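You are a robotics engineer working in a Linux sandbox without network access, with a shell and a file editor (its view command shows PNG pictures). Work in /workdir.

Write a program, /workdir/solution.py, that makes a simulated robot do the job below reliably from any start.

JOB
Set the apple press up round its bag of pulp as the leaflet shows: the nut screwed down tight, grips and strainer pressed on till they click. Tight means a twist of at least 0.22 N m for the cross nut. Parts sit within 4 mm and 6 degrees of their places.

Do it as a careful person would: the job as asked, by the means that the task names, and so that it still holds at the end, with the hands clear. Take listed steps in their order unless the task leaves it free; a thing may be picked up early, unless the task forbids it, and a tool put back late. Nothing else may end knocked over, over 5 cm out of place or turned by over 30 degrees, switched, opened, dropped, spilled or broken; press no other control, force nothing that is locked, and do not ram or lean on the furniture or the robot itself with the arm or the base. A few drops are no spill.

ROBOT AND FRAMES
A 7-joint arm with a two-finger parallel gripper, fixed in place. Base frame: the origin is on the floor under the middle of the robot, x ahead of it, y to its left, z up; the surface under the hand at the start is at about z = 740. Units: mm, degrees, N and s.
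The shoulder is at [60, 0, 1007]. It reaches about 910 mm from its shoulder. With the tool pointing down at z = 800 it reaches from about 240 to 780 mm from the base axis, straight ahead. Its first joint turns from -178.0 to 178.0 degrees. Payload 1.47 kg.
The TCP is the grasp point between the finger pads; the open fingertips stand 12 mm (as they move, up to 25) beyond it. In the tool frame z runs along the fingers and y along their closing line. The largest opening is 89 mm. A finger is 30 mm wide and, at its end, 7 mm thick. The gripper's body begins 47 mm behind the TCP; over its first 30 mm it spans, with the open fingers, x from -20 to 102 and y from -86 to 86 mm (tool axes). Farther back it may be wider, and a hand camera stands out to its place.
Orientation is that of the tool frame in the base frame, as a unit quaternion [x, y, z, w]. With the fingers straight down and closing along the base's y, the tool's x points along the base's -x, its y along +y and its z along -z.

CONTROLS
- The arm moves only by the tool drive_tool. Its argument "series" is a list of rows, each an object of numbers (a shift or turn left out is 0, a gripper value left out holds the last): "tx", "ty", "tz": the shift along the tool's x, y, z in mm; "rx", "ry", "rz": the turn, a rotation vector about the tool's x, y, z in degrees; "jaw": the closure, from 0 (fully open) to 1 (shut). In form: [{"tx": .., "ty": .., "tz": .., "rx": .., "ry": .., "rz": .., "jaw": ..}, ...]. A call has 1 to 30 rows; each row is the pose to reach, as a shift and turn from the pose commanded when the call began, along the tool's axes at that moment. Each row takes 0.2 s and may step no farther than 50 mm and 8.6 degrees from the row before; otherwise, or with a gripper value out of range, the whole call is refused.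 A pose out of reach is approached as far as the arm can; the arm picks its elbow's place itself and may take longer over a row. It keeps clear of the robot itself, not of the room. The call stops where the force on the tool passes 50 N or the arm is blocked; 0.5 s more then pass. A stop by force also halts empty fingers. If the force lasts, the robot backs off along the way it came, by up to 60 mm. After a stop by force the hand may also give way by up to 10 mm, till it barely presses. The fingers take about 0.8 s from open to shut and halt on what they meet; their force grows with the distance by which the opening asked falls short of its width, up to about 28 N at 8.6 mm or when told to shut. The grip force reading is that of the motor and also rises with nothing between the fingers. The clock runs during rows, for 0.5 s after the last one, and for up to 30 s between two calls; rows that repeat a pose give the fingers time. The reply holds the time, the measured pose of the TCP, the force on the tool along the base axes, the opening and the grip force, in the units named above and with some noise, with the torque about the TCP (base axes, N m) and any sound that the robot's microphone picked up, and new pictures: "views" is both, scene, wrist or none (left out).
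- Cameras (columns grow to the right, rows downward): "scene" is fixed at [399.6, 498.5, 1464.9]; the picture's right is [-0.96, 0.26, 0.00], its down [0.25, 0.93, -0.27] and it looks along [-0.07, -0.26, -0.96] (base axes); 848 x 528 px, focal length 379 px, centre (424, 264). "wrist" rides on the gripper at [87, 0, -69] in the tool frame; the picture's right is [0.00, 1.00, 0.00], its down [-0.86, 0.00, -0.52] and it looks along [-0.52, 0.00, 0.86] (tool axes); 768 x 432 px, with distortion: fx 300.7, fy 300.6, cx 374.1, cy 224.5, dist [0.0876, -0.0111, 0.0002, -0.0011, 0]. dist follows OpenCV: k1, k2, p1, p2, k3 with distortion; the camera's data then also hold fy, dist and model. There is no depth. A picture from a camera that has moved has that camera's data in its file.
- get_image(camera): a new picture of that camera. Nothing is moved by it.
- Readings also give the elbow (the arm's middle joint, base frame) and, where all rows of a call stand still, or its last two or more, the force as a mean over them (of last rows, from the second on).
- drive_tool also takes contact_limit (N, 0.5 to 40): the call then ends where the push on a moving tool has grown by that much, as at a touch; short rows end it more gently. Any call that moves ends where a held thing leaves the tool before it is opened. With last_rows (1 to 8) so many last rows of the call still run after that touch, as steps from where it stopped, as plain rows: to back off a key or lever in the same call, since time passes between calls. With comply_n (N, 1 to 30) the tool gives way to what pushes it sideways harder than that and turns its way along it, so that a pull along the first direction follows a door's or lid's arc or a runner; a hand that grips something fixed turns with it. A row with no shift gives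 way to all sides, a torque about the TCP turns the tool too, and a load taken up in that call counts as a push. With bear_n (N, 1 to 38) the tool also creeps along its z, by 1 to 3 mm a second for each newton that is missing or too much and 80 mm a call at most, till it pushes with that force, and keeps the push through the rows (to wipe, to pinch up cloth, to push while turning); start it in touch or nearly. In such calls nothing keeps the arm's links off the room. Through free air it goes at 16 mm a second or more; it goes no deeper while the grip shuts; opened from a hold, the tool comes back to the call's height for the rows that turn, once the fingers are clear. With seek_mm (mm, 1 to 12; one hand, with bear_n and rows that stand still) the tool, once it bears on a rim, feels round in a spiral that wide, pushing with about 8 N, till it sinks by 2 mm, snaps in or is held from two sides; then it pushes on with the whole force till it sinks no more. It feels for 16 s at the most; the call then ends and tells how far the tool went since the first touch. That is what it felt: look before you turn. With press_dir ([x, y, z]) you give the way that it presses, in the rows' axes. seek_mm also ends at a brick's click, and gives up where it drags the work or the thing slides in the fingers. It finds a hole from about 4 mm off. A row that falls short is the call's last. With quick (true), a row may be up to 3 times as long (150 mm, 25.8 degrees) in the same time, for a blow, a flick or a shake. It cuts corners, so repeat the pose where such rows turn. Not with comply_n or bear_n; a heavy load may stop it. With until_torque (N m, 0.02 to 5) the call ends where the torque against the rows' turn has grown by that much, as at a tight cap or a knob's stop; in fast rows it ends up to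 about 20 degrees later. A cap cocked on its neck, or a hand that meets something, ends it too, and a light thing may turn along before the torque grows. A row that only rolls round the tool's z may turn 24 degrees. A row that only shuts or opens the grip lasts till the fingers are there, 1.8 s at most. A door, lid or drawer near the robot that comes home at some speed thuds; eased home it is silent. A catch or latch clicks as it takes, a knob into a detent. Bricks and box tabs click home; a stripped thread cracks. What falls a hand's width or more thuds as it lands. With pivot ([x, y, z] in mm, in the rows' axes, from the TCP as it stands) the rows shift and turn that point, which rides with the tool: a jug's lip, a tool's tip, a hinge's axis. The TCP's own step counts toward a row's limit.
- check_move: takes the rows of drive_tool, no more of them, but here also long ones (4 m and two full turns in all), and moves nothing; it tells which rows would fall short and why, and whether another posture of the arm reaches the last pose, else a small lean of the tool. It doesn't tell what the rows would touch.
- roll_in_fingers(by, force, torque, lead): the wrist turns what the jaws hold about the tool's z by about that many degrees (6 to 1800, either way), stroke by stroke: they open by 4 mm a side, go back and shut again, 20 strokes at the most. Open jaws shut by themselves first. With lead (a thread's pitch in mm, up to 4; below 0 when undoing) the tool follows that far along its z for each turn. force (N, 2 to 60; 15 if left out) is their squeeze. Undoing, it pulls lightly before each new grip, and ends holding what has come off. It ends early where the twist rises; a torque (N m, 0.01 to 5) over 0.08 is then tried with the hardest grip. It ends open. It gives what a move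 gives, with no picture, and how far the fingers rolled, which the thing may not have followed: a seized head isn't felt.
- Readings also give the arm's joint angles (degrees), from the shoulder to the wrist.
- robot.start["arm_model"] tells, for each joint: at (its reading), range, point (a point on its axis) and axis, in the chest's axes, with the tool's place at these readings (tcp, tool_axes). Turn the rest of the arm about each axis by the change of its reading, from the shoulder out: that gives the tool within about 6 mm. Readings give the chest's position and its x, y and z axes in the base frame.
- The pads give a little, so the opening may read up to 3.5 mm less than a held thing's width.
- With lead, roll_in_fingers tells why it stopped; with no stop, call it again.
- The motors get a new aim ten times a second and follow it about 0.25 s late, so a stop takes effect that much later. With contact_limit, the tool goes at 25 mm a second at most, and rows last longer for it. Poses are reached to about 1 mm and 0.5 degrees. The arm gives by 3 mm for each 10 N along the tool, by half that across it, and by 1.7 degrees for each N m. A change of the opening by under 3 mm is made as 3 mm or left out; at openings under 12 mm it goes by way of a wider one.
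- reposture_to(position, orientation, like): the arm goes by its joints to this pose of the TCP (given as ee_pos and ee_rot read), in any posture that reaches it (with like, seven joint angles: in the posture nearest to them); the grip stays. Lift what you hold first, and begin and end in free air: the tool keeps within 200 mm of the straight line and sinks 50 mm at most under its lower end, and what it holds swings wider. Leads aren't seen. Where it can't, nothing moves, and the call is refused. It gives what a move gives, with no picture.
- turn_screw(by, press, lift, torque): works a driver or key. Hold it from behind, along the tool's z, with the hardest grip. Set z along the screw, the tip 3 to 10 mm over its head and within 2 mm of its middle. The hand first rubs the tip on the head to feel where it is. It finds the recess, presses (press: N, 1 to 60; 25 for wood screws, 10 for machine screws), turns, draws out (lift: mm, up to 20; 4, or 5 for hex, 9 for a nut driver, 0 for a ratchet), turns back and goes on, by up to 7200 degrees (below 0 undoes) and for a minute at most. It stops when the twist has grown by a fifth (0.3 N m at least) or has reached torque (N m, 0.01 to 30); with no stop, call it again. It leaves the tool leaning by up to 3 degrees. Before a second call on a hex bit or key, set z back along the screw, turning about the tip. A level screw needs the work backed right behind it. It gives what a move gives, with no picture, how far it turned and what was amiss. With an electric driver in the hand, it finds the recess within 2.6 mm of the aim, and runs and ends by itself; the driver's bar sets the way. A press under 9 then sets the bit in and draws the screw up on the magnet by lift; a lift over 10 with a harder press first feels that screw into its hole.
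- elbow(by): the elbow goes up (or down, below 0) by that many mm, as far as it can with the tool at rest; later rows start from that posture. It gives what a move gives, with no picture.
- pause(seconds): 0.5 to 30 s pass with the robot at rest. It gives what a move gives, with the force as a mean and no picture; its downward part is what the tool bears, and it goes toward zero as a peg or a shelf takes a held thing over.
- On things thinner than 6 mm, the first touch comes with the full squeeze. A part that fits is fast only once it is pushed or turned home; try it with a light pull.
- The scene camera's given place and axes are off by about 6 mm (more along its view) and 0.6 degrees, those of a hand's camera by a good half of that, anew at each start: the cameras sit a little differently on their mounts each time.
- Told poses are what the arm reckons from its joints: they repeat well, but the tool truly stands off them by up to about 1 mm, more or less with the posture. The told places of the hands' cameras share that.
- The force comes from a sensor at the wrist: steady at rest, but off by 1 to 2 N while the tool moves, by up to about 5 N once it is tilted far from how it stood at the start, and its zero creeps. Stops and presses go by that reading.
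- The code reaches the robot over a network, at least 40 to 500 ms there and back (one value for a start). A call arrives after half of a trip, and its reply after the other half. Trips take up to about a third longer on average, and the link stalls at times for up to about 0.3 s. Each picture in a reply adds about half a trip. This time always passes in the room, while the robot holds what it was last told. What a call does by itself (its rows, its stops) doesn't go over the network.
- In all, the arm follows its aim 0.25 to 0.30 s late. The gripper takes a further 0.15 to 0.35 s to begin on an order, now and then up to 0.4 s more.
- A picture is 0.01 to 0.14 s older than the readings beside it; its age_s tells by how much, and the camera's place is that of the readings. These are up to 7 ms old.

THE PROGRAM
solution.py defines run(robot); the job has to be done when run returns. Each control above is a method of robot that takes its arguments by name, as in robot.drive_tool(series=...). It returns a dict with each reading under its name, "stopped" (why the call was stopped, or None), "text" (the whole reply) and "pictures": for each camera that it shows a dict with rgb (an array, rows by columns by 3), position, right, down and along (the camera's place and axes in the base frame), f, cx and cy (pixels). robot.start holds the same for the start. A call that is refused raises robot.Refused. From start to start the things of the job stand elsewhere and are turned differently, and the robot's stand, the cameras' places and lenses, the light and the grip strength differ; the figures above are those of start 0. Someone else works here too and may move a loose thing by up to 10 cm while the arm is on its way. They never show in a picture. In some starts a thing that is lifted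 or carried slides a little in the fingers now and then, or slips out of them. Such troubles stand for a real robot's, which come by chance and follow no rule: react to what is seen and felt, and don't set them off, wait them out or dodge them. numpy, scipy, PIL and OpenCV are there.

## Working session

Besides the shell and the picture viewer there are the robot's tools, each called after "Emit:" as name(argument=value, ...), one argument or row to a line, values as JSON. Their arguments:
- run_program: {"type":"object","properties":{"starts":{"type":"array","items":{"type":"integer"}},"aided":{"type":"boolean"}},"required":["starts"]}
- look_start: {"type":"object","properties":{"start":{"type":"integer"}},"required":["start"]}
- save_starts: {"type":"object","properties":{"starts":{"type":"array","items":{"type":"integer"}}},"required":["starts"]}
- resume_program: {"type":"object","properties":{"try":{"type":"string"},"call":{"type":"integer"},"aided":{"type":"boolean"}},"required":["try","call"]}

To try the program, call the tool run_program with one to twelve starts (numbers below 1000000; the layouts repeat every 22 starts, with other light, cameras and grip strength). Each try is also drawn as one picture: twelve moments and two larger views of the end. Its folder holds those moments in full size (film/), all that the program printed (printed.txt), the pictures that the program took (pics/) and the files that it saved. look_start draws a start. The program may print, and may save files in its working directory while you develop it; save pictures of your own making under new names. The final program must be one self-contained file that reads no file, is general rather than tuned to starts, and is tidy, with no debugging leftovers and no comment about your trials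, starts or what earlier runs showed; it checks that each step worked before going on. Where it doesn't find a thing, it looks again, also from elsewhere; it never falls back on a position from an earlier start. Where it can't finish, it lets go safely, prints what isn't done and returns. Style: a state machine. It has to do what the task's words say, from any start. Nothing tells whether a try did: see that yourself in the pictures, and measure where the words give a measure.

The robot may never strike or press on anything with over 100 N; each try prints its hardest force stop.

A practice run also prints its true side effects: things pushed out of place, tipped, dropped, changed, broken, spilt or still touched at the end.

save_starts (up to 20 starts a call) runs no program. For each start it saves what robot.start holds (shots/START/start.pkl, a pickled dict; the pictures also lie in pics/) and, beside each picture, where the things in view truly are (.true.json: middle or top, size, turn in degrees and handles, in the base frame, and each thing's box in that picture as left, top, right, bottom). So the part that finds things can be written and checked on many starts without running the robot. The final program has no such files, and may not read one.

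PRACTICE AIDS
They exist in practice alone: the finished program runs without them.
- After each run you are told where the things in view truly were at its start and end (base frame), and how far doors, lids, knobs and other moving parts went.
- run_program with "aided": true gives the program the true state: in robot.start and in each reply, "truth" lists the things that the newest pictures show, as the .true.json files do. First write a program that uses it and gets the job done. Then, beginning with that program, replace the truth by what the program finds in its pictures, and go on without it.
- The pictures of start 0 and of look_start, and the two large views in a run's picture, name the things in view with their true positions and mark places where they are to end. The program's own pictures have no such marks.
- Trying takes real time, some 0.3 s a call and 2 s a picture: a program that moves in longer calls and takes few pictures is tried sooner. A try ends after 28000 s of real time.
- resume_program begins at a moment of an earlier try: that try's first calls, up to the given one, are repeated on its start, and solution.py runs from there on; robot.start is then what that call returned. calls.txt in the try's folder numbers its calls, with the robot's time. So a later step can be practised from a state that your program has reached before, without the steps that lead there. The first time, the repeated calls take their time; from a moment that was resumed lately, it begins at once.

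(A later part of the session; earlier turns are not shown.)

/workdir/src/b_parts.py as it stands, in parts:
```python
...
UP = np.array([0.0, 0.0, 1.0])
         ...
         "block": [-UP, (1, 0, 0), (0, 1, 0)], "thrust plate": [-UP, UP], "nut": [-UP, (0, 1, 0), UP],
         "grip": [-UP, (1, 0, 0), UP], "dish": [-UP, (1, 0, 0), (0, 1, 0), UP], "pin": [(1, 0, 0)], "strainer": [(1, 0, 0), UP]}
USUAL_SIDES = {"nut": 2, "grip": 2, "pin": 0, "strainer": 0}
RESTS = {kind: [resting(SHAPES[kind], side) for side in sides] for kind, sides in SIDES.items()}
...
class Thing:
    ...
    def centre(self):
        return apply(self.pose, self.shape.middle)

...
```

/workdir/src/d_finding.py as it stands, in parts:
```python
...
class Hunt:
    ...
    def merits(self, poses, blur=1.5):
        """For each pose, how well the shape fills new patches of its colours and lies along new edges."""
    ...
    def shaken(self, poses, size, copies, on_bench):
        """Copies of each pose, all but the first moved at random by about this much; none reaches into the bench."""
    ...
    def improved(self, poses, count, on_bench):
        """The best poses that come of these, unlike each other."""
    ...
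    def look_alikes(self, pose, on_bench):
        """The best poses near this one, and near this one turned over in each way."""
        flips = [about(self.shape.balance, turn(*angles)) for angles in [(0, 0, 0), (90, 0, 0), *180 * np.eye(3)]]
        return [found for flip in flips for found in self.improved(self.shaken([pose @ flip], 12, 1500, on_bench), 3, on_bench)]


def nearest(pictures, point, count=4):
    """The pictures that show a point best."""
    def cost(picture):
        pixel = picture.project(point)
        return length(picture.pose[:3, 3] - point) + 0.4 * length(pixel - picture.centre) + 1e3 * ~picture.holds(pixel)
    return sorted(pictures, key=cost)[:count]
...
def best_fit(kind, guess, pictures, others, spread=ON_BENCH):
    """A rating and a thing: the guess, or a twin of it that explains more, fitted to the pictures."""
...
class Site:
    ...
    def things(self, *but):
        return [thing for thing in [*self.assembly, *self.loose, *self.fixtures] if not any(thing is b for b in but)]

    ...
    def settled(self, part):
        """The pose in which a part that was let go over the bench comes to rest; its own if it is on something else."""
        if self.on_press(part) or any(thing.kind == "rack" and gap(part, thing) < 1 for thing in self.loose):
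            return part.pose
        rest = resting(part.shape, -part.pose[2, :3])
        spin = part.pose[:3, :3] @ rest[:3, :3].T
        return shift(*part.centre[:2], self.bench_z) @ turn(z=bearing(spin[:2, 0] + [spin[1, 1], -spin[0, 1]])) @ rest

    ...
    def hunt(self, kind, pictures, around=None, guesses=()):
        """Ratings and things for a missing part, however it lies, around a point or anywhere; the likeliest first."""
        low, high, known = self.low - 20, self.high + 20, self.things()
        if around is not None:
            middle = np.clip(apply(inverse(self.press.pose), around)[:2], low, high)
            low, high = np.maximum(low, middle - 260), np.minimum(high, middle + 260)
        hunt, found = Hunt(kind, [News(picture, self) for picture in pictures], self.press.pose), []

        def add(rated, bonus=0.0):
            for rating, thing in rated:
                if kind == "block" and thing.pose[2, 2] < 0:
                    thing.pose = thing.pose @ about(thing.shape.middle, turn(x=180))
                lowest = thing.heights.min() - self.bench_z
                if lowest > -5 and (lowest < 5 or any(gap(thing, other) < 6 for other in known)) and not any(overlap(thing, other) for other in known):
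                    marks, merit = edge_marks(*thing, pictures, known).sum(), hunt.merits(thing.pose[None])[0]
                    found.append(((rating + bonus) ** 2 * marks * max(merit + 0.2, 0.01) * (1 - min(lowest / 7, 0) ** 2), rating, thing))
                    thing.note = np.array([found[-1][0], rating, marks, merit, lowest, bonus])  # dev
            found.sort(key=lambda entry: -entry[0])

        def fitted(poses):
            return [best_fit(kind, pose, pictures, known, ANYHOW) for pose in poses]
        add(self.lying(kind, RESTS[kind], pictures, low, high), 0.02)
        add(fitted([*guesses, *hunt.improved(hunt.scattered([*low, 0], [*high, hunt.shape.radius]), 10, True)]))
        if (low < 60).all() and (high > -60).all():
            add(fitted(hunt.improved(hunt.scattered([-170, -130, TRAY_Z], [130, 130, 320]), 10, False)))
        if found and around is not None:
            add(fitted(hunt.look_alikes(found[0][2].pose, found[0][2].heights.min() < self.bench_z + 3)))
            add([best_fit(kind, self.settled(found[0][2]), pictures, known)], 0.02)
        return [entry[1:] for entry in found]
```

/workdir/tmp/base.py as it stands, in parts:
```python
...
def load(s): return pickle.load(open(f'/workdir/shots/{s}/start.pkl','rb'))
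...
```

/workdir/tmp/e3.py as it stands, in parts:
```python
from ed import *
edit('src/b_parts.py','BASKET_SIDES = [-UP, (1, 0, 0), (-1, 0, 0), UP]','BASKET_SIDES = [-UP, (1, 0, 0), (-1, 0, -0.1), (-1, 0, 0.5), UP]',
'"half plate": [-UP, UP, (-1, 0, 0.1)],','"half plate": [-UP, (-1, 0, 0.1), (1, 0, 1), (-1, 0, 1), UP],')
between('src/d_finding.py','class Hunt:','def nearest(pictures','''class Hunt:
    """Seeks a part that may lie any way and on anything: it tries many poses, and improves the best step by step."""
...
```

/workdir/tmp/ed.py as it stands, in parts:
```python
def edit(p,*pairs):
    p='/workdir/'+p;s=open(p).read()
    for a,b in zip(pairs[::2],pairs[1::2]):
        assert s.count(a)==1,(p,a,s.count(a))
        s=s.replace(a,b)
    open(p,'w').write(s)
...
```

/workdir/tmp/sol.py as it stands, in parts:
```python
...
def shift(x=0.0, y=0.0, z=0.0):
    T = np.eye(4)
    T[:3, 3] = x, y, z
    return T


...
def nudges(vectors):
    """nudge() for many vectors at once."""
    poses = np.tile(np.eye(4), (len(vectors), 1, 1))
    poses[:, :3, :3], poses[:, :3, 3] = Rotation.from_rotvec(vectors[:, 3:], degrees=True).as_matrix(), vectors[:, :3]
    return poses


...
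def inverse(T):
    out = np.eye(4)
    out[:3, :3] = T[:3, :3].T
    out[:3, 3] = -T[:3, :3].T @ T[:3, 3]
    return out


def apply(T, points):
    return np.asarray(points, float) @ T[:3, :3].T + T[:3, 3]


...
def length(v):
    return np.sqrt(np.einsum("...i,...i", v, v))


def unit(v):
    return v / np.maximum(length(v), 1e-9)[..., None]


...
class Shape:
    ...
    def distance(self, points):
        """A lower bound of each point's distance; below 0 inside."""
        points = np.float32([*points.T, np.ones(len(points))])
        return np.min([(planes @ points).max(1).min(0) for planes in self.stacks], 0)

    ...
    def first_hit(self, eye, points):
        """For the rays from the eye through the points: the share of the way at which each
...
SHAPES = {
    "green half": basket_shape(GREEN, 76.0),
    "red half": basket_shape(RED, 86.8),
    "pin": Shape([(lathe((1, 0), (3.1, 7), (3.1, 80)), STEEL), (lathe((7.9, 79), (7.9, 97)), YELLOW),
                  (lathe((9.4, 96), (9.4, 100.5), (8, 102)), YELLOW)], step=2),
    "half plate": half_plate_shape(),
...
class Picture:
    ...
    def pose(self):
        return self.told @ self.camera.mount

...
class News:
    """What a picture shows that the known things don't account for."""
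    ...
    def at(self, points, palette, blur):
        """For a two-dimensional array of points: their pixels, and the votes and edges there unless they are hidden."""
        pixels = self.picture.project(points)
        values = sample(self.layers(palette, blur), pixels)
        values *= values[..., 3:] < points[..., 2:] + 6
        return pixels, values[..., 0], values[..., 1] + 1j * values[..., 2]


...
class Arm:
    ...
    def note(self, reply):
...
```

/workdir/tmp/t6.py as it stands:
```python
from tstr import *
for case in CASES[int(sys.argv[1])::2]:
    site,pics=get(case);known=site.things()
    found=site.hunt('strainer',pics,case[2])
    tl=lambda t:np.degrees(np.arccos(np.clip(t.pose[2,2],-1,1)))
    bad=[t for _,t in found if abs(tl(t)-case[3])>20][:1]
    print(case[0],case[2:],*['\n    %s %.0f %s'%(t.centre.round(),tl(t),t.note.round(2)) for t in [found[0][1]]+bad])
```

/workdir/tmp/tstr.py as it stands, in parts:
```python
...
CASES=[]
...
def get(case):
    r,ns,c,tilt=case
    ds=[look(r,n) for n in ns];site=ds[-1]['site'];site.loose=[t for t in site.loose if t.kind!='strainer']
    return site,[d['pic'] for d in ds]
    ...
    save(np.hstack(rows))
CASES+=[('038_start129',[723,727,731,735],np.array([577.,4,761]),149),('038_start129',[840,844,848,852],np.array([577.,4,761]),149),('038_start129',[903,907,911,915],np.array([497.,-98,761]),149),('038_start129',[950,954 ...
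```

```bash
cd /workdir && sed -n 340,680p src/h_job.py
```

```text
    def has_slid(self):
        slip = as_vector(self.hold @ self.move.tool)
        return length(slip[:3]) > 4 or length(slip[3:]) > 4

    def line_up(self):
        """Takes the part along its route to just over its place, measuring on the way."""
        arm, move = self.arm, self.move
        for k in range(len(move.route) - 1):
            if k and not arm.move(self.tool_for(move.route[k]), 5, contact_limit=5):
                raise Trouble("it met something on the way in")
            if k == 0 or move.route[k][2, 3] < move.route[k - 1][2, 3] - 1:
                self.centre_on(k)
            self.trail.append(arm.aim)
        return self.lower

    def centre_on(self, k):
        """Brings the held part to a pose of its route by what the pictures show of it and of what it has to meet."""
        arm, move, site = self.arm, self.move, self.site
        for _ in range(3):
            before, picture = self.tool_for(move.route[k]), arm.look()
            self.read_hold(picture)
            if move.purpose == FIT:
                self.held.pose = inverse(self.drift) @ self.held.pose
                self.read_press(picture, self.held)
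                self.held.pose = inverse(self.drift) @ arm.pose @ self.hold
                site.refresh(self.step.concerned(site.assembly), picture, self.drift)
                move.route = [self.frame @ inverse(self.planned_in) @ pose for pose in move.route]
                self.log("frame", as_vector(inverse(site.press.pose) @ self.frame), as_vector(inverse(self.planned_in) @ self.frame))
                self.planned_in = self.frame
            if self.has_slid() and self.planner.best_route(self.held, self.hold, move.width, [move.route]) is None:
                raise Trouble("it has slid too far in the fingers")
            change = as_vector(inverse(before) @ self.tool_for(move.route[k]))
            arm.settle(self.tool_for(move.route[k]))
            self.check_hold()
            if length(change[:3]) < 3 and length(change[3:]) < 3:
                break

    def descend(self, aside):
        """Lowers the part, shifted aside, till it touches.  Tells how far over its goal it then is."""
        arm, goal = self.arm, self.tool_for(self.move.route[-1])
        if self.move.purpose == FIT and self.step.gate:
            gate = self.step.frame(self.site.assembly, self.step.gate)
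            over = shift(*aside) @ self.tool_for(gate @ inverse(self.frame) @ self.move.route[-1])
            way = [shift(z=arm.aim[2, 3] - goal[2, 3]) @ over] * 2
            if not arm.drive(way + arm.line(shift(z=18) @ over, 1.5, way[0]), contact_limit=3.5):
                return arm.pose[2, 3] - goal[2, 3]
        goal = shift(*aside) @ goal
        way = [shift(z=arm.aim[2, 3] - goal[2, 3]) @ goal] * 2
        way += arm.line(shift(z=-5) @ goal, max(1.2, (way[0][2, 3] - goal[2, 3] + 5) / 27), way[0])
        arm.drive(way, contact_limit=3.5)
        return arm.pose[2, 3] - goal[2, 3]

    def next_aside(self, aside, idle, hops):
        """Where to try next, from how the readings at the touch differ from the idle ones: the way that a bevel
        pushes the part, else away from the spot of the rim round it that it stands on, else round about."""
        arm, press = self.arm, self.drift @ self.site.press.pose
        force, torque = arm.force - idle[0], 1000 * (arm.torque - idle[1])
        if length(force[:2]) > 1.4 and length(aside) < 3:
            return aside + 0.9 * unit(force[:2])
        if self.step.gate and force[2] > 2 and length(aside) < 4:
            spot = arm.pose[:2, 3] + (torque[[1, 0]] * [-1, 1] + (arm.pose @ self.hold - arm.pose)[2, 3] * force[:2]) / force[2]
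            self.log("spot", (spot - press[:2, 3]) @ press[:2, :2])
            return aside - 1.2 * unit(spot - press[:2, 3])
        return press[:2, :2] @ next(hops, (0, 0))

    def lower(self):
        """Lowers the part till it touches.  If that comes too early, it measures again and tries beside."""
        arm, step, fitting = self.arm, self.step, self.move.purpose == FIT
        slack, hops, aside = step.slack if fitting else 4.0, iter(HOPS), np.zeros(2)
        for attempt in range(len(HOPS) + 1 if fitting else 2):
            if attempt:
                arm.move(shift(z=self.tool_for(self.move.route[-2])[2, 3] - arm.aim[2, 3]) @ arm.aim, 6)
                self.centre_on(-2)
            idle, height = (arm.force, arm.torque), self.descend(aside)
            self.check_hold()
            self.log("lowered", attempt, height, bool(arm.stopped), aside @ self.site.press.pose[:2, :2])
            if fitting and height >= slack:
                height -= arm.pose[2, 3]
                if attempt and step.bearers is BY_PRESS and step.turns is ANY_TURN:
                    arm.bear([arm.aim] * 2, 8, seek_mm=4)
                else:
                    arm.drive([shift(z=-2) @ arm.aim] * 3)
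                height += arm.pose[2, 3]
                self.log("pushed", height, (arm.force - idle[0]) @ self.site.press.pose[:3, :3])
            if height < slack:
                return self.start_thread if step.kind == "nut" and fitting else self.release
            aside = self.next_aside(aside, idle, hops)
        raise Trouble("it doesn't go into its place")

    def start_thread(self):
        """Gives the nut its first part of a turn, bearing on it lightly."""
        arm, centre = self.arm, (self.arm.aim @ self.hold)[:3, 3]
        angles = np.arange(6, min(180, WRIST_END - arm.joints[6]), 6)
        arm.bear([about(centre, turn(z=-angle)) @ arm.aim for angle in angles], 3, until_torque=0.3)
        self.log('started', 'z', (inverse(self.drift @ self.site.press.pose) @ arm.pose @ self.hold)[2, 3], 'j7', arm.joints[6], 'F', arm.force, 'T', arm.torque, arm.opening, arm.stopped)
        return self.release

    def release(self):
        arm, part, move = self.arm, self.held, self.move
        part.pose, self.held, self.trail = inverse(self.drift) @ arm.pose @ self.hold, None, []
        arm.set_opening(move.width + 8)
        if move.purpose == TOPPLE or not rises_past(part, part.pose @ move.tool, move.width + 8):
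            arm.move(arm.aim @ shift(z=-BACK), 8, opening=move.width + 14)
        self.rise(70 if arm.aim[2, 3] < BENCH_Z + 260 else 45)
        if move.purpose == FIT:
            self.placed, self.fastened = part, "snap" in arm.heard
            part.pose = shift(z=min(0, move.route[-1][2, 3] - part.pose[2, 3])) @ part.pose
            return self.inspect
        if move.purpose == TOPPLE or self.doubtful or part.kind in HALVES and part.pose[2, 2] < 0.9:
            self.forget(part)
            return self.search
        part.pose = self.site.settled(part)
        return self.plan

    def inspect(self):
        """Checks that the part sits in its place, and goes on to fasten it or to the next step."""
        part, step, site = self.placed, self.step, self.site
        rating, picture = self.read_part(part)
        self.log("placed", rating, as_vector(inverse(self.frame @ step.seat_of(part, self.frame)) @ part.pose))
        if rating < 0.4:
            self.forget(part)
            raise Trouble("it isn't seen in its place")
        if not step.has(part, self.frame, self.fastened):
            self.placed, self.fastened = None, False
            return self.plan
        if part.kind == "pin":
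            self.check_pin(part, picture)
        if step.proud and not self.fastened:
            return self.spin if part.kind == "nut" else self.press_home
        part.seat = step.seat_of(part, self.frame)
        if not step.proud:
            x, y, _ = apply(inverse(site.press.pose), part.centre) - apply(part.seat, part.shape.middle)
            yaw = bearing((inverse(site.press.pose @ part.seat) @ part.pose)[:2, 0])
            part.pose = site.press.pose @ shift(x, y) @ part.seat @ about(part.shape.middle, turn(z=yaw))
            site.refresh([part], picture, self.drift)
        site.loose.remove(part)
        site.fitted.append(part)
        self.steps.pop(0)
        self.move, self.placed, self.tries, self.shunned, self.fastened = None, None, 0, [], False
        if part.kind == "nut":
            self.tight_at = bearing(part.pose[:2, 0])
        if part.kind == "grip": self.log("nut back", wrap(bearing(site.assembly[NUT].pose[:2, 0]) - self.tight_at))
        if part.kind == "grip" and wrap(bearing(site.assembly[NUT].pose[:2, 0]) - self.tight_at) > 5:
            return self.spin
        return self.plan

    def check_pin(self, pin, picture):
        """Checks from all round that a pin is in line with the lugs: seen from one side, it might hang beside them."""
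        site, pictures, parts = self.site, [picture, *self.views_of(pin.centre, 330)], [pin, *self.site.fitted[:2]]
        poses = [best_fit(part.kind, part.pose, pictures, site.things(part), LOOSE)[1].pose for part in parts]
        necks = [apply(inverse(half) @ poses[0], 85 * UP) for half in poses[1:]]
        self.log("necks", *[np.array([x, abs(y) - PIN_Y]) for x, y, _ in necks])
        if max(np.hypot(x, abs(y) - PIN_Y) for x, y, _ in necks) > 6:
            for part, pose in zip(parts, poses):
                part.pose = pose
            self.shaken = True
            raise Trouble("it isn't through the lugs")

    def crank(self, angle):
        """The tool's pose that has the shut fingertips beside the nut's hub, in this direction from it."""
        point = apply(self.drift @ self.site.press.pose, (NUT_Z + 10) * UP) + CRANK * turn(z=angle)[:3, 0]
        return shift(*point) @ tool_down(bearing(self.site.press.centre - self.arm.kinematics.shoulder) + 180) @ shift(z=-fingertip(0))

    def twist(self, idle):
        """The tool's twist on the nut in N m, from how its readings differ from the idle ones."""
        arm = self.arm
        lever = (arm.pose - self.drift @ self.site.press.pose)[:3, 3] / 1000
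        return arm.torque[2] - idle[1][2] + np.cross(lever, arm.force - idle[0])[2]

    def spin(self):
        """Pushes the nut round by its bar with the shut fingers, slowly as it gets stiff, till it is tight."""
        arm, nut = self.arm, self.placed or self.site.assembly[NUT]
        angle = first = bearing(nut.pose[:2, 0]) + 90
        self.travel(shift(z=50) @ self.crank(angle), 0)
        if not arm.move(self.crank(angle), 5, contact_limit=4):
            raise Trouble("the fingers met something on the way down")
        arm.rest()
        idle, wary = (arm.force, arm.torque), 0
        while self.twist(idle) < TIGHT:
            if first - angle > 10 * 360:
                raise Trouble("the thread doesn't take it")
            if wary > 0 or self.twist(idle) > 0.12:
                angle, wary = angle - 3, wary - 1
                arm.drive([self.crank(angle)] * 3)
            else:
                stopped = not arm.drive([self.crank(angle - 10 * k) for k in range(1, 16)], contact_limit=5)
                angle += wrap(bearing((arm.aim - self.drift @ self.site.press.pose)[:2, 3]) - angle)
                wary = 6 * stopped
            self.log('spin', first - angle, self.twist(idle), arm.force - idle[0], bool(arm.stopped))
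        arm.drive([self.crank(angle + back) for back in (5, 10, 15, 20, 25)])
        self.rise(50)
        arm.set_opening(60)
        if self.placed:
            self.fastened = True
            return self.inspect
        self.site.refresh([nut], arm.look(), self.drift)
        self.tight_at = bearing(nut.pose[:2, 0])
        return self.plan

    def press_home(self):
        """Presses on the part with the shut fingers, harder step by step, till it clicks."""
        arm, part = self.arm, self.placed
        tool = self.planner.pressing(apply(part.pose, part.shape.high[2] * UP), (0, -8, 8))
        if tool is None:
            raise Trouble("the fingers can't get at it")
        self.travel(shift(z=35) @ tool, 0)
        self.read_press(arm.look(), part)
        tool = self.drift @ tool
        arm.settle(shift(z=6) @ tool)
        idle = arm.force
        if arm.move(shift(z=-5) @ tool, 1.2, contact_limit=4) or arm.pose[2, 3] - tool[2, 3] > 4:
            raise Trouble("the fingers didn't come down on it")
        self.log("touch", (arm.pose - tool)[:3, 3], arm.force)
        while "snap" not in arm.heard and arm.force[2] - idle[2] < FIRMEST:
            sideways = 0.2 * (arm.force - idle)[:2]
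            if not arm.drive([shift(*sideways, -2) @ arm.aim] * 2) or length((arm.pose - tool)[:3, 3]) > 7:
                raise Trouble("the fingers slid off it")
        self.log("pushed", (arm.aim - tool)[:3, 3], (arm.pose - tool)[:3, 3], arm.force, arm.heard)
        self.rise(70)
        arm.set_opening(50)
        self.fastened = True
        return self.inspect

    def recover(self):
        """Gets the hand empty and clear."""
        arm, trail = self.arm, self.trail
        self.tries, self.trail = self.tries + 1, []
        if self.tries > self.TRIES:
            return self.give_up
        if self.site is None:
            return self.survey
        arm.rest(1.0)
        if self.move:
            self.shunned.append(self.move.tool)
        if self.held:
            self.shaken |= bool(length((arm.pose @ self.hold - self.site.press.pose)[:2, 3]) < 220)
        if self.held and self.has_hold():
            arm.follow([shift(z=max(0, pose[2, 3] - arm.aim[2, 3])) @ arm.aim for pose in trail[-1:]] + trail[::-1])
            return self.put_back if self.doubtful else self.set_aside
        if self.held:
            self.held.pose = arm.pose @ self.hold
        if self.move and not self.placed:
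            self.forget(self.move.part)
            arm.set_opening(max(arm.opening + 8, self.move.width + 8))
        self.held = None
        self.rise(50)
        return self.search

    def set_aside(self):
        """Finds a place to put the held part down: where it came from, else a free spot."""
        move, part, planner = self.move, self.held, self.planner
        back = [[shift(z=z) @ move.origin @ turn(z=yaw) for z in (50, 0)] for yaw in self.step.turns if move.origin[2, 2] > 0.99]
        choices = [back] if move.purpose == FIT and length((move.origin - self.site.press.pose)[:2, 3]) > 160 else []
        choices += [planner.to_free_spots(part, [rest]) for rest in RESTS[part.kind][:2]]
        choices += [planner.to_free_spots(part, [grounded(part.shape, -(self.grasped_at @ self.hold)[2, :3])])]
        for routes in filter(None, choices):
            route = planner.best_route(part, self.hold, move.width, routes)
            if route:
                move.route, move.purpose, move.tool = route, SHIFT, inverse(self.hold)
                self.drift, self.doubtful = np.eye(4), True
                return self.carry
        return self.put_back

    def put_back(self):
        """Sets the held part down by feel where it was picked; how it then lies has to be seen."""
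        self.skim(shift(z=50) @ self.grasped_at)
        self.arm.move(self.grasped_at, 4, contact_limit=4)
        self.move.purpose, self.drift = TOPPLE, np.eye(4)
        return self.release

    def search(self):
        """Looks closely for what is missing: round where the trouble was, then where there is a hint of it.
        After a fall near the press, the last parts that were laid on it have to be inspected again."""
        site, visited = self.site, []
        spots = [part.centre for part in [*self.lost, self.placed] if part][:1]
        self.move, self.placed, self.drift = None, None, np.eye(4)
        while len(visited) < 4 and (spots or site.missing(self.step.kind)):
            visited.append(spots.pop(0) if spots else self.hint(visited))
            spots += self.look_round(visited[-1])
            spots = [spot for spot in spots if all(length((spot - old)[:2]) > 100 for old in visited)]
        for _ in range(2 * self.shaken):
            if site.fitted and not LEAFLET[len(site.fitted) - 1].proud:
                site.loose.append(site.fitted.pop())
        self.steps, self.lost, self.shaken = LEAFLET[len(site.fitted):], [], False
        self.log("searched", [(k, site.missing(k)) for k in STOCK if site.missing(k)])
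        return self.plan

    def hint(self, visited):
        """The likeliest spot for the missing part, by pictures of the whole bench, that hasn't been visited."""
        site = self.site
        found = site.hunt(self.step.kind, self.sweep(15 * ((self.tries + len(visited)) % 3 - 1)))
        self.log("hint", *[f"{thing.centre.round()} {thing.note.round(2)}" for _, thing in found[:3]])
        spots = [thing.centre for rating, thing in found if rating > Site.LIKELY] + [site.press.centre] + [thing.centre for _, thing in found]
        return next((spot for spot in spots if all(length((spot - old)[:2]) > 100 for old in visited)), site.press.centre)

    def look_round(self, spot):
        """Takes in the missing parts that close pictures show round a spot.  Gives the spots of those too far to be sure of."""
        site, further = self.site, []
        over_press = bool(length((spot - site.press.centre)[:2]) < 110)
        spot = np.r_[spot[:2], site.top - 30 if over_press else site.bench_z + 20]
        pictures = self.views_of(spot, 330)
        self.forget(*site.review(pictures, spot, 0.35))
        for kind in [kind for kind in STOCK for _ in range(site.missing(kind)) if pictures]:
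            guesses = [part.pose for part in self.lost if part.kind == kind] + self.step.seats(self.frame) * (over_press and kind == self.step.kind)
            found = site.hunt(kind, pictures, spot, guesses)
            self.log("hunt", kind, spot, *[f"{thing.centre.round()} {thing.pose[2, :3].round(2)} {thing.note.round(2)}" for _, thing in found[:2]])
            if found and found[0][0] > Site.LIKELY:
                part = found[0][1]
                if length((part.centre - spot)[:2]) > 170:
                    further.append(part.centre)
                else:
                    site.loose.append(part)
        return further

    def give_up(self):
        """Puts what the hand holds back where it was picked, lets go and goes up."""
        arm = self.arm
        try:
            if self.held and self.has_hold():
                self.put_back()
            arm.set_opening(arm.opening + 10)
            self.rise(80)
        except Exception as trouble:
            print(f"The hand couldn't be cleared: {trouble}")
        print("Not done:", ", ".join(step.kind for step in self.steps))

    def finish(self):
        self.arm.follow(self.arm.ascent(self.arm.aim, BENCH_Z + 440, self.is_clear), MAX_OPENING)
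        print("The press is set up.")


def run(robot):
    Job(robot).run()
```

```bash
cd /workdir/tmp && cat ed.py && python3 - <<'E'
from ed import *
edit('d_finding.py','''        return [found for flip in flips for found in self.improved(self.shaken([pose @ flip], 12, 1500, on_bench), 3, on_bench)]
''','''        return [found for flip in flips for found in self.improved(self.shaken([pose @ flip], 12, 1500, on_bench), 3, on_bench)]

    def at_rest(self, rest, point):
        """The best pose in which the shape rests so on the bench near a point."""
        steps = self.random.uniform(-1, 1, (5000, 6)) * [25, 25, 0, 0, 0, 180]
        poses = shift(*point[:2], self.bench[2, 3]) @ nudges(steps) @ rest
        return poses[self.merits(poses).argmax()]
''')
edit('d_finding.py','''            add([best_fit(kind, self.settled(found[0][2]), pictures, known)], 0.02)
''','''            rests = [self.settled(found[0][2]), *(hunt.at_rest(rest, found[0][2].centre) for rest in RESTS[kind])]
            add([best_fit(kind, pose, pictures, known) for pose in rests], 0.02)
''')
edit('b_parts.py','''"strainer": [(1, 0, 0), UP]}''','''"strainer": [(1, 0, 0), UP, (3, 0, 4)]}''')
E
sed -i 's/np.array(\[577.,4,761\]),149/np.array([577.,4,761]),180/g; s/np.array(\[497.,-98,761\]),149/np.array([497.,-98,761]),180/g' tstr.py
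export OMP_NUM_THREADS=1; (python3 t6.py 0 > o0.txt &) ; time python3 t6.py 1 > o1.txt; sleep 5; cat o0.txt o1.txt
```

```text
def edit(p,*pairs):
    p='/workdir/'+p;s=open(p).read()
    for a,b in zip(pairs[::2],pairs[1::2]):
        assert s.count(a)==1,(p,a,s.count(a))
        s=s.replace(a,b)
    open(p,'w').write(s)
def between(p,a,b,new):
    p='/workdir/'+p;s=open(p).read();i=s.index(a);j=s.index(b,i+1) if b else len(s)
    open(p,'w').write(s[:i]+new+s[j:])
035_start115 (array([274., 527., 761.]), 149.0) 
    [274. 527. 760.] 151 [149.03   0.6  327.67   1.08  -0.9    0.  ] 
    [271. 527. 754.] 60 [ 25.96   0.38 147.46   1.1   -1.46   0.  ]
035_start117 (array([330., 528., 754.]), 91.0) 
    [328. 527. 753.] 90 [ 89.64   0.5  192.61   1.5    0.13   0.02] 
    [326. 527. 760.] 180 [ 50.85   0.45 212.28   0.88  -0.01   0.02]
035_start119 (array([480., 170., 754.]), 91.0) 
    [479. 171. 754.] 90 [111.47   0.51 208.3    1.89   1.45   0.  ] 
    [476. 174. 759.] 180 [ 78.32   0.51 244.74   0.95   0.     0.02]
035_start120 (array([-52., 623., 754.]), 91.0) 
    [-50. 624. 755.] 85 [156.18   0.58 224.74   1.85   2.09   0.  ] 
    [-52. 623. 757.] 129 [ 69.99   0.54 216.68   1.08  -2.61   0.  ]
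035_start121 (array([452., 195., 754.]), 91.0) 
    [452. 196. 755.] 92 [132.41   0.53 248.59   1.7    1.75   0.  ] 
    [450. 200. 759.] 180 [ 88.23   0.52 246.84   1.03  -0.16   0.02]
038_start129 (array([577.,   4., 761.]), 180) 
    [579.   5. 763.] 144 [ 93.81   0.53 216.15   1.37   2.5    0.  ] 
    [579.   5. 763.] 144 [ 93.81   0.53 216.15   1.37   2.5    0.  ]
038_start129 (array([497., -98., 761.]), 180) 
    [498. -97. 755.] 81 [ 53.79   0.43 174.05   1.51   1.34   0.  ] 
    [498. -97. 755.] 81 [ 53.79   0.43 174.05   1.51   1.34   0.  ]Traceback (most recent call last):
  File "<stdin>", line 2, in <module>
  File "/workdir/tmp/ed.py", line 2, in edit
    p='/workdir/'+p;s=open(p).read()
                      ~~~~^^^
FileNotFoundError: [Errno 2] No such file or directory: '/workdir/d_finding.py'

real	5m41.260s
user	5m34.054s
sys	0m0.904s
```

```bash
cd /workdir/tmp && python3 - <<'E'
from ed import *
edit('src/d_finding.py','''        return [found for flip in flips for found in self.improved(self.shaken([pose @ flip], 12, 1500, on_bench), 3, on_bench)]
''','''        return [found for flip in flips for found in self.improved(self.shaken([pose @ flip], 12, 1500, on_bench), 3, on_bench)]

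    def at_rest(self, rest, point):
        """The best pose in which the shape rests so on the bench near a point."""
        steps = self.random.uniform(-1, 1, (5000, 6)) * [25, 25, 0, 0, 0, 180]
        poses = shift(*point[:2], self.bench[2, 3]) @ nudges(steps) @ rest
        return poses[self.merits(poses).argmax()]
''')
edit('src/d_finding.py','''            add([best_fit(kind, self.settled(found[0][2]), pictures, known)], 0.02)
''','''            rests = [self.settled(found[0][2]), *(hunt.at_rest(rest, found[0][2].centre) for rest in RESTS[kind])]
            add([best_fit(kind, pose, pictures, known) for pose in rests], 0.02)
''')
edit('src/b_parts.py','''"strainer": [(1, 0, 0), UP]}''','''"strainer": [(1, 0, 0), UP, (3, 0, 4)]}''')
E
cat > t6.py <<'E'
from tstr import *
out={}
for i,case in list(enumerate(CASES))[int(sys.argv[1])::2]:
    site,pics=get(case);known=site.things()
    found=site.hunt('strainer',pics,case[2])
    tl=lambda t:np.degrees(np.arccos(np.clip(t.pose[2,2],-1,1)))
    bad=[t for _,t in found if abs(tl(t)-case[3])>20][:1]
    good=[t for _,t in found if abs(tl(t)-case[3])<=20][:1]
    print(case[0],case[2:],*['\n    %s %.0f %s'%(t.centre.round(),tl(t),t.note.round(2)) for t in good+bad],flush=True)
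    pickle.dump([(t.pose,t.note) for _,t in found],open(f'cand{i}.pkl','wb'))
E
export OMP_NUM_THREADS=1; (timeout 570 python3 t6.py 0 > o0.txt &) ; time timeout 570 python3 t6.py 1 > o1.txt; sleep 3; cat o0.txt o1.txt
```

```text
035_start114 (array([411., 329., 804.]), 0.0) 
    [410. 329. 805.] 1 [242.63   0.74 234.15   1.6   43.15   0.02] 
    [412. 332. 811.] 145 [ 42.     0.42 165.9    1.21  48.71   0.  ]
035_start115 (array([274., 527., 761.]), 149.0) 
    [274. 527. 760.] 152 [158.97   0.62 340.54   1.02  -0.93   0.  ] 
    [278. 523. 758.] 48 [ 64.3    0.49 195.84   1.15   0.63   0.  ]
035_start117 (array([331., 528., 754.]), 91.0) 
    [329. 527. 753.] 90 [ 77.24   0.52 168.34   1.37   0.07   0.02] 
    [325. 527. 760.] 180 [ 62.51   0.51 185.98   0.99  -0.11   0.02]
035_start119 (array([480., 170., 754.]), 91.0) 
    [479. 170. 753.] 90 [128.14   0.56 198.81   1.73   0.18   0.02] 
    [476. 174. 759.] 180 [ 80.47   0.5  223.4    1.11  -0.04   0.02]
035_start120 (array([-52., 623., 754.]), 91.0) 
    [-51. 623. 753.] 90 [149.95   0.56 217.36   1.86   0.15   0.02] 
    [-47. 625. 759.] 180 [107.93   0.56 242.47   1.15  -0.07   0.02]
035_start123 (array([184., 326., 754.]), 91.0) 
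    [182. 326. 752.] 93 [121.72   0.53 232.8    1.72  -1.24   0.  ] 
    [182. 325. 752.] 67 [ 64.16   0.46 182.81   1.83  -2.98   0.  ]
038_start129 (array([577.,   4., 761.]), 180) 
    [579.   5. 759.] 180 [168.32   0.64 312.2    1.06  -0.05   0.02] 
    [579.   1. 755.] 78 [ 48.48   0.42 158.94   1.51   1.44   0.  ]
8_start129 (array([497., -98., 761.]), 180) 
    [498. -98. 755.] 69 [ 52.91   0.44 162.47   1.47   0.41   0.  ] 
    [498. -98. 755.] 69 [ 52.91   0.44 162.47   1.47   0.41   0.  ]
035_start115 (array([274., 527., 761.]), 149.0) 
    [274. 527. 760.] 151 [149.03   0.6  327.67   1.08  -0.9    0.  ] 
    [272. 527. 759.] 180 [ 52.7    0.52 214.97   0.63  -0.01   0.02]
035_start117 (array([330., 528., 754.]), 91.0) 
    [328. 527. 753.] 90 [ 93.32   0.51 195.12   1.5    0.05   0.02] 
    [324. 526. 760.] 180 [ 54.08   0.44 217.24   0.96  -0.07   0.02]
035_start119 (array([480., 170., 754.]), 91.0) 
    [479. 171. 754.] 90 [111.47   0.51 208.3    1.89   1.45   0.  ] 
    [476. 174. 759.] 180 [ 82.76   0.5  242.45   1.06  -0.03   0.02]
035_start120 (array([-52., 623., 754.]), 91.0) 
    [-50. 624. 755.] 85 [156.18   0.58 224.74   1.85   2.09   0.  ] 
    [-47. 624. 759.] 180 [ 93.76   0.51 266.31   1.03  -0.16   0.02]
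035_start121 (array([452., 195., 754.]), 91.0) 
    [452. 196. 755.] 92 [132.41   0.53 248.59   1.7    1.75   0.  ] 
    [450. 200. 759.] 180 [ 88.23   0.52 246.84   1.03  -0.16   0.02]
038_start129 (array([577.,   4., 761.]), 180) 
    [579.   4. 759.] 180 [156.24   0.6  284.27   1.23  -0.05   0.02] 
    [579.   5. 763.] 144 [ 93.81   0.53 216.15   1.37   2.5    0.  ]
038_start129 (array([497., -98., 761.]), 180) 
    [499. -94. 759.] 180 [192.41   0.65 305.38   1.2   -0.08   0.02] 
    [498. -97. 755.] 81 [ 53.79   0.43 174.05   1.51   1.34   0.  ]
real	6m29.197s
user	6m14.271s
sys	0m0.995s
```

```bash
cd /workdir/tmp && pgrep -f t6.py; ls cand*.pkl; cat > t11.py <<'E'
from tstr import *
tl=lambda p:np.degrees(np.arccos(np.clip(p[2,2],-1,1)))
S=SHAPES['strainer'];rng=np.random.default_rng(0)
def skin(shape,count):
    hulls=[ConvexHull(c) for c,_ in shape.solids]
    tri=np.concatenate([h.points[h.simplices] for h in hulls]);nor=np.concatenate([h.equations[:,:3] for h in hulls])
    area=length(np.cross(tri[:,1]-tri[:,0],tri[:,2]-tri[:,0]));k=rng.choice(len(area),count,p=area/area.sum())
    pts=np.einsum('nk,nkj->nj',rng.dirichlet([1,1,1],count),tri[k]);ok=shape.distance(pts+0.2*nor[k])>0
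    return pts[ok],nor[k][ok]
P,N=skin(S,1500)
def llr(pose,news,occl,thr=0.0):
    t=0;u=0
    for nw in news:
        eye=apply(inverse(pose),nw.picture.pose[:3,3]);e=unit(eye-P);f=np.maximum((e*N).sum(1),0)
        if occl: f=f*(S.first_hit(eye,P+0.3*N)[0]>=1)
        rising=(2*f[:,None]*N-e)@pose[2,:3]
        v=nw.at(apply(pose,P)[None],S.palette,1.5)[1][0]
        t+=(v*f*(rising>thr)).sum()/len(P)*4;u+=(v*f*(rising<=thr)).sum()/len(P)*4
    return t/len(news),u/len(news)
for i,case in enumerate(CASES):
    if not os.path.exists(f'cand{i}.pkl'): continue
    site,pics=get(case);news=[News(p,site) for p in pics];c=pickle.load(open(f'cand{i}.pkl','rb'))
    c=[x for x in c if length(apply(x[0],S.middle)-case[2])<25]
    good=[x for x in c if abs(tl(x[0])-case[3])<=20][:2];bad=[x for x in c if abs(tl(x[0])-case[3])>20][:3]
    print(case[0],case[3])
    for tag,l in(('G',good),('b',bad)):
        for pose,note in l: print('   ',tag,'%3.0f'%tl(pose),pose[:3,2].round(1),note[:4].round(2),np.round(llr(pose,news,True),2),np.round(llr(pose,news,False),2),np.round(llr(pose,news,True,-0.3),2))
E
OMP_NUM_THREADS=1 python3 t11.py
```

```text
14653
14656
cand0.pkl
cand1.pkl
cand10.pkl
cand11.pkl
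cand12.pkl
cand13.pkl
cand2.pkl
cand3.pkl
cand4.pkl
cand5.pkl
cand6.pkl
cand7.pkl
cand8.pkl
cand9.pkl
035_start114 0.0
    G   1 [-0.  0.  1.] [242.63   0.74 234.15   1.6 ] [ 0.43 -0.04] [ 0.43 -0.07] [ 0.46 -0.08]
    G   1 [-0.  0.  1.] [231.65   0.74 234.33   1.61] [ 0.43 -0.04] [ 0.43 -0.07] [ 0.46 -0.08]
    b 145 [ 0.3  0.5 -0.8] [ 42.     0.42 165.9    1.21] [ 0.36 -0.03] [ 0.42 -0.03] [ 0.37 -0.03]
035_start115 149.0
    G 151 [ 0.5 -0.1 -0.9] [149.03   0.6  327.67   1.08] [ 0.32 -0.15] [ 0.37 -0.15] [ 0.33 -0.16]
    G 142 [ 0.6 -0.2 -0.8] [133.18   0.56 303.55   1.09] [ 0.24 -0.21] [ 0.29 -0.2 ] [ 0.19 -0.16]
    b 180 [-0.  0. -1.] [ 52.7    0.52 214.97   0.63] [ 0.34 -0.05] [ 0.38 -0.05] [ 0.34 -0.05]
    b  60 [ 0.5 -0.7  0.5] [ 25.96   0.38 147.46   1.1 ] [ 0.29 -0.11] [ 0.31 -0.07] [ 0.27 -0.09]
    b  76 [-0.4 -0.9  0.2] [ 24.33   0.35 140.78   1.2 ] [ 0.31 -0.15] [ 0.33 -0.14] [ 0.31 -0.14]
035_start115 149.0
    G 152 [ 0.5 -0.1 -0.9] [158.97   0.62 340.54   1.02] [ 0.29 -0.12] [ 0.35 -0.12] [ 0.34 -0.17]
    G 152 [ 0.5 -0.1 -0.9] [157.94   0.62 336.4    1.06] [ 0.3  -0.13] [ 0.35 -0.13] [ 0.35 -0.18]
    b  48 [-0.6  0.4  0.7] [ 64.3    0.49 195.84   1.15] [ 0.11 -0.04] [ 0.09 -0.07] [ 0.12 -0.05]
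    b  34 [-0.5  0.3  0.8] [ 62.54   0.5  196.43   1.18] [ 0.24 -0.16] [ 0.24 -0.22] [ 0.23 -0.15]
    b 180 [-0.  0. -1.] [ 40.91   0.51 194.18   0.56] [ 0.34 -0.03] [ 0.36 -0.03] [ 0.34 -0.03]
035_start117 91.0
    G  90 [-1.  0.  0.] [ 93.32   0.51 195.12   1.5 ] [ 0.39 -0.13] [ 0.42 -0.11] [ 0.41 -0.15]
    G  90 [-1. -0.  0.] [ 89.64   0.5  192.61   1.5 ] [ 0.39 -0.13] [ 0.41 -0.11] [ 0.41 -0.15]
    b 180 [-0.  0. -1.] [ 54.08   0.44 217.24   0.96] [ 0.27 -0.  ] [ 0.3 -0. ] [ 0.27 -0.  ]
    b 180 [ 0.  0. -1.] [ 50.85   0.45 212.28   0.88] [0.28 0.03] [0.3  0.03] [0.28 0.03]
    b 180 [ 0.  0. -1.] [ 47.48   0.45 211.58   0.81] [0.26 0.04] [0.28 0.04] [0.26 0.04]
035_start117 91.0
    G  90 [-1.  0. -0.] [ 77.24   0.52 168.34   1.37] [ 0.38 -0.06] [ 0.39 -0.05] [ 0.4  -0.09]
    G  90 [-1.  0. -0.] [ 76.8    0.52 167.12   1.36] [ 0.38 -0.06] [ 0.39 -0.05] [ 0.4  -0.09]
    b 180 [-0.  0. -1.] [ 62.51   0.51 185.98   0.99] [0.31 0.03] [0.32 0.03] [0.31 0.03]
    b 180 [-0.  0. -1.] [ 60.88   0.51 184.85   0.98] [0.3  0.04] [0.31 0.04] [0.3  0.04]
    b 180 [-0.  0. -1.] [ 58.39   0.51 185.83   0.92] [0.29 0.04] [0.29 0.04] [0.29 0.04]
035_start119 91.0
    G  90 [-0.4  0.9  0. ] [111.47   0.51 208.3    1.89] [ 0.47 -0.11] [ 0.49 -0.1 ] [ 0.48 -0.12]
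    G  90 [-0.4  0.9 -0. ] [109.25   0.51 209.52   1.84] [ 0.47 -0.11] [ 0.48 -0.1 ] [ 0.48 -0.12]
    b 180 [-0.  0. -1.] [ 82.76   0.5  242.45   1.06] [0.3  0.01] [0.34 0.01] [0.3  0.01]
    b 180 [-0.  0. -1.] [ 78.32   0.51 244.74   0.95] [ 0.3 -0. ] [ 0.33 -0.  ] [ 0.3 -0. ]
    b 180 [-0.  0. -1.] [ 76.63   0.51 243.14   0.94] [ 0.31 -0.  ] [ 0.35 -0.  ] [ 0.31 -0.  ]
035_start119 91.0
    G  90 [-0.4  0.9 -0. ] [128.14   0.56 198.81   1.73] [ 0.42 -0.04] [ 0.44 -0.03] [ 0.47 -0.09]
    G  90 [-0.4  0.9 -0. ] [119.01   0.55 203.03   1.73] [ 0.46 -0.07] [ 0.47 -0.07] [ 0.48 -0.09]
    b 180 [-0.  0. -1.] [ 80.47   0.5  223.4    1.11] [0.3  0.03] [0.32 0.03] [0.3  0.03]
    b 180 [-0.  0. -1.] [ 77.84   0.51 224.58   1.06] [0.3  0.02] [0.33 0.02] [0.3  0.02]
    b 180 [-0.  0. -1.] [ 77.46   0.5  223.64   1.06] [0.3  0.03] [0.33 0.03] [0.3  0.03]
035_start120 91.0
    G  85 [0.9 0.3 0.1] [156.18   0.58 224.74   1.85] [ 0.43 -0.11] [ 0.46 -0.09] [ 0.46 -0.14]
    G  90 [0.9 0.3 0. ] [149.26   0.57 216.91   1.88] [ 0.43 -0.09] [ 0.46 -0.07] [ 0.49 -0.14]
    b 180 [ 0.  0. -1.] [ 93.76   0.51 266.31   1.03] [0.3  0.01] [0.34 0.01] [0.3  0.01]
    b 129 [-0.7 -0.2 -0.6] [ 69.99   0.54 216.68   1.08] [0.31 0.13] [0.34 0.14] [0.43 0.01]
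    b 142 [ 0.6  0.2 -0.8] [ 66.93   0.47 236.94   0.97] [0.14 0.09] [0.16 0.11] [ 0.24 -0.01]
035_start120 91.0
    G  90 [ 1.   0.3 -0. ] [149.95   0.56 217.36   1.86] [0.44 0.04] [0.45 0.05] [ 0.53 -0.06]
    G  89 [1.  0.3 0. ] [136.06   0.56 208.07   1.88] [ 0.5  -0.03] [ 0.52 -0.02] [ 0.52 -0.04]
    b 180 [ 0. -0. -1.] [107.93   0.56 242.47   1.15] [0.36 0.06] [0.39 0.06] [0.36 0.06]
    b  54 [0.8 0.2 0.6] [ 73.03   0.52 173.32   1.4 ] [0.36 0.1 ] [0.38 0.11] [0.43 0.03]
    b  70 [0.9 0.2 0.3] [ 70.71   0.48 189.04   1.49] [ 0.44 -0.05] [ 0.47 -0.04] [ 0.48 -0.09]
035_start121 91.0
    G  92 [-0.1  1.  -0. ] [132.41   0.53 248.59   1.7 ] [ 0.45 -0.1 ] [ 0.46 -0.08] [ 0.47 -0.11]
    G  90 [-0.1  1.   0. ] [130.92   0.53 251.85   1.64] [ 0.43 -0.11] [ 0.44 -0.09] [ 0.44 -0.12]
    b 180 [ 0.  0. -1.] [ 88.23   0.52 246.84   1.03] [0.3  0.02] [0.34 0.02] [0.3  0.02]
    b 180 [ 0.  0. -1.] [ 88.02   0.53 244.12   1.  ] [0.3  0.03] [0.33 0.03] [0.3  0.03]
    b 180 [ 0.  0. -1.] [ 85.79   0.53 243.72   0.97] [0.3  0.02] [0.33 0.02] [0.3  0.02]
035_start123 91.0
    G  93 [ 0.3  1.  -0. ] [121.72   0.53 232.8    1.72] [ 0.5  -0.06] [ 0.51 -0.05] [ 0.49 -0.05]
    G  90 [ 0.3  1.  -0. ] [118.98   0.51 219.14   1.72] [ 0.49 -0.06] [ 0.5  -0.04] [ 0.5  -0.06]
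    b  67 [0.3 0.9 0.4] [ 64.16   0.46 182.81   1.83] [0.42 0.01] [0.44 0.02] [ 0.47 -0.04]
    b  70 [0.3 0.9 0.3] [ 57.39   0.47 186.76   1.78] [ 0.43 -0.  ] [0.45 0.01] [ 0.5  -0.07]
    b 180 [ 0. -0. -1.] [ 50.48   0.45 195.66   0.95] [0.31 0.08] [0.33 0.08] [0.31 0.08]
038_start129 180
    G 180 [ 0. -0. -1.] [156.24   0.6  284.27   1.23] [ 0.41 -0.09] [ 0.47 -0.09] [ 0.41 -0.09]
    b 144 [ 0.2  0.6 -0.8] [ 93.81   0.53 216.15   1.37] [0.28 0.1 ] [0.32 0.11] [0.34 0.04]
    b 142 [ 0.2  0.6 -0.8] [ 76.86   0.47 199.28   1.41] [0.27 0.08] [0.31 0.1 ] [0.34 0.02]
    b 144 [-0.3  0.5 -0.8] [ 53.21   0.43 188.25   1.3 ] [0.22 0.09] [0.27 0.1 ] [0.29 0.02]
038_start129 180
    G 180 [ 0. -0. -1.] [168.32   0.64 312.2    1.06] [ 0.43 -0.08] [ 0.5  -0.08] [ 0.43 -0.08]
    b  78 [0.  1.  0.2] [ 48.48   0.42 158.94   1.51] [ 0.34 -0.06] [ 0.36 -0.06] [ 0.37 -0.09]
    b  80 [0.1 1.  0.2] [ 46.11   0.41 160.97   1.49] [ 0.36 -0.07] [ 0.37 -0.08] [ 0.37 -0.09]
    b  80 [-0.1  1.   0.2] [ 44.99   0.41 161.58   1.45] [ 0.28 -0.04] [ 0.29 -0.04] [ 0.33 -0.1 ]
038_start129 180
    G 180 [-0.  0. -1.] [192.41   0.65 305.38   1.2 ] [ 0.44 -0.08] [ 0.49 -0.08] [ 0.44 -0.08]
    b  81 [0.2 1.  0.1] [ 53.79   0.43 174.05   1.51] [ 0.33 -0.06] [ 0.34 -0.06] [ 0.36 -0.09]
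    b  80 [0.1 1.  0.2] [ 50.33   0.42 169.55   1.47] [ 0.27 -0.04] [ 0.29 -0.04] [ 0.31 -0.08]
    b  68 [0.3 0.9 0.4] [ 48.86   0.43 154.88   1.48] [ 0.28 -0.01] [ 0.28 -0.  ] [ 0.3  -0.03]
038_start129 180
    G 180 [ 0.  0. -1.] [179.94   0.64 311.21   1.11] [ 0.43 -0.1 ] [ 0.49 -0.1 ] [ 0.43 -0.1 ]
    b  69 [0.2 0.9 0.4] [ 52.91   0.44 162.47   1.47] [ 0.28 -0.04] [ 0.28 -0.03] [ 0.31 -0.07]
    b  66 [0.3 0.9 0.4] [ 50.91   0.44 163.63   1.39] [0.2  0.01] [0.21 0.02] [ 0.23 -0.01]
    b  68 [0.3 0.9 0.4] [ 50.57   0.43 159.13   1.48] [ 0.27 -0.02] [ 0.28 -0.01] [ 0.29 -0.04]
```

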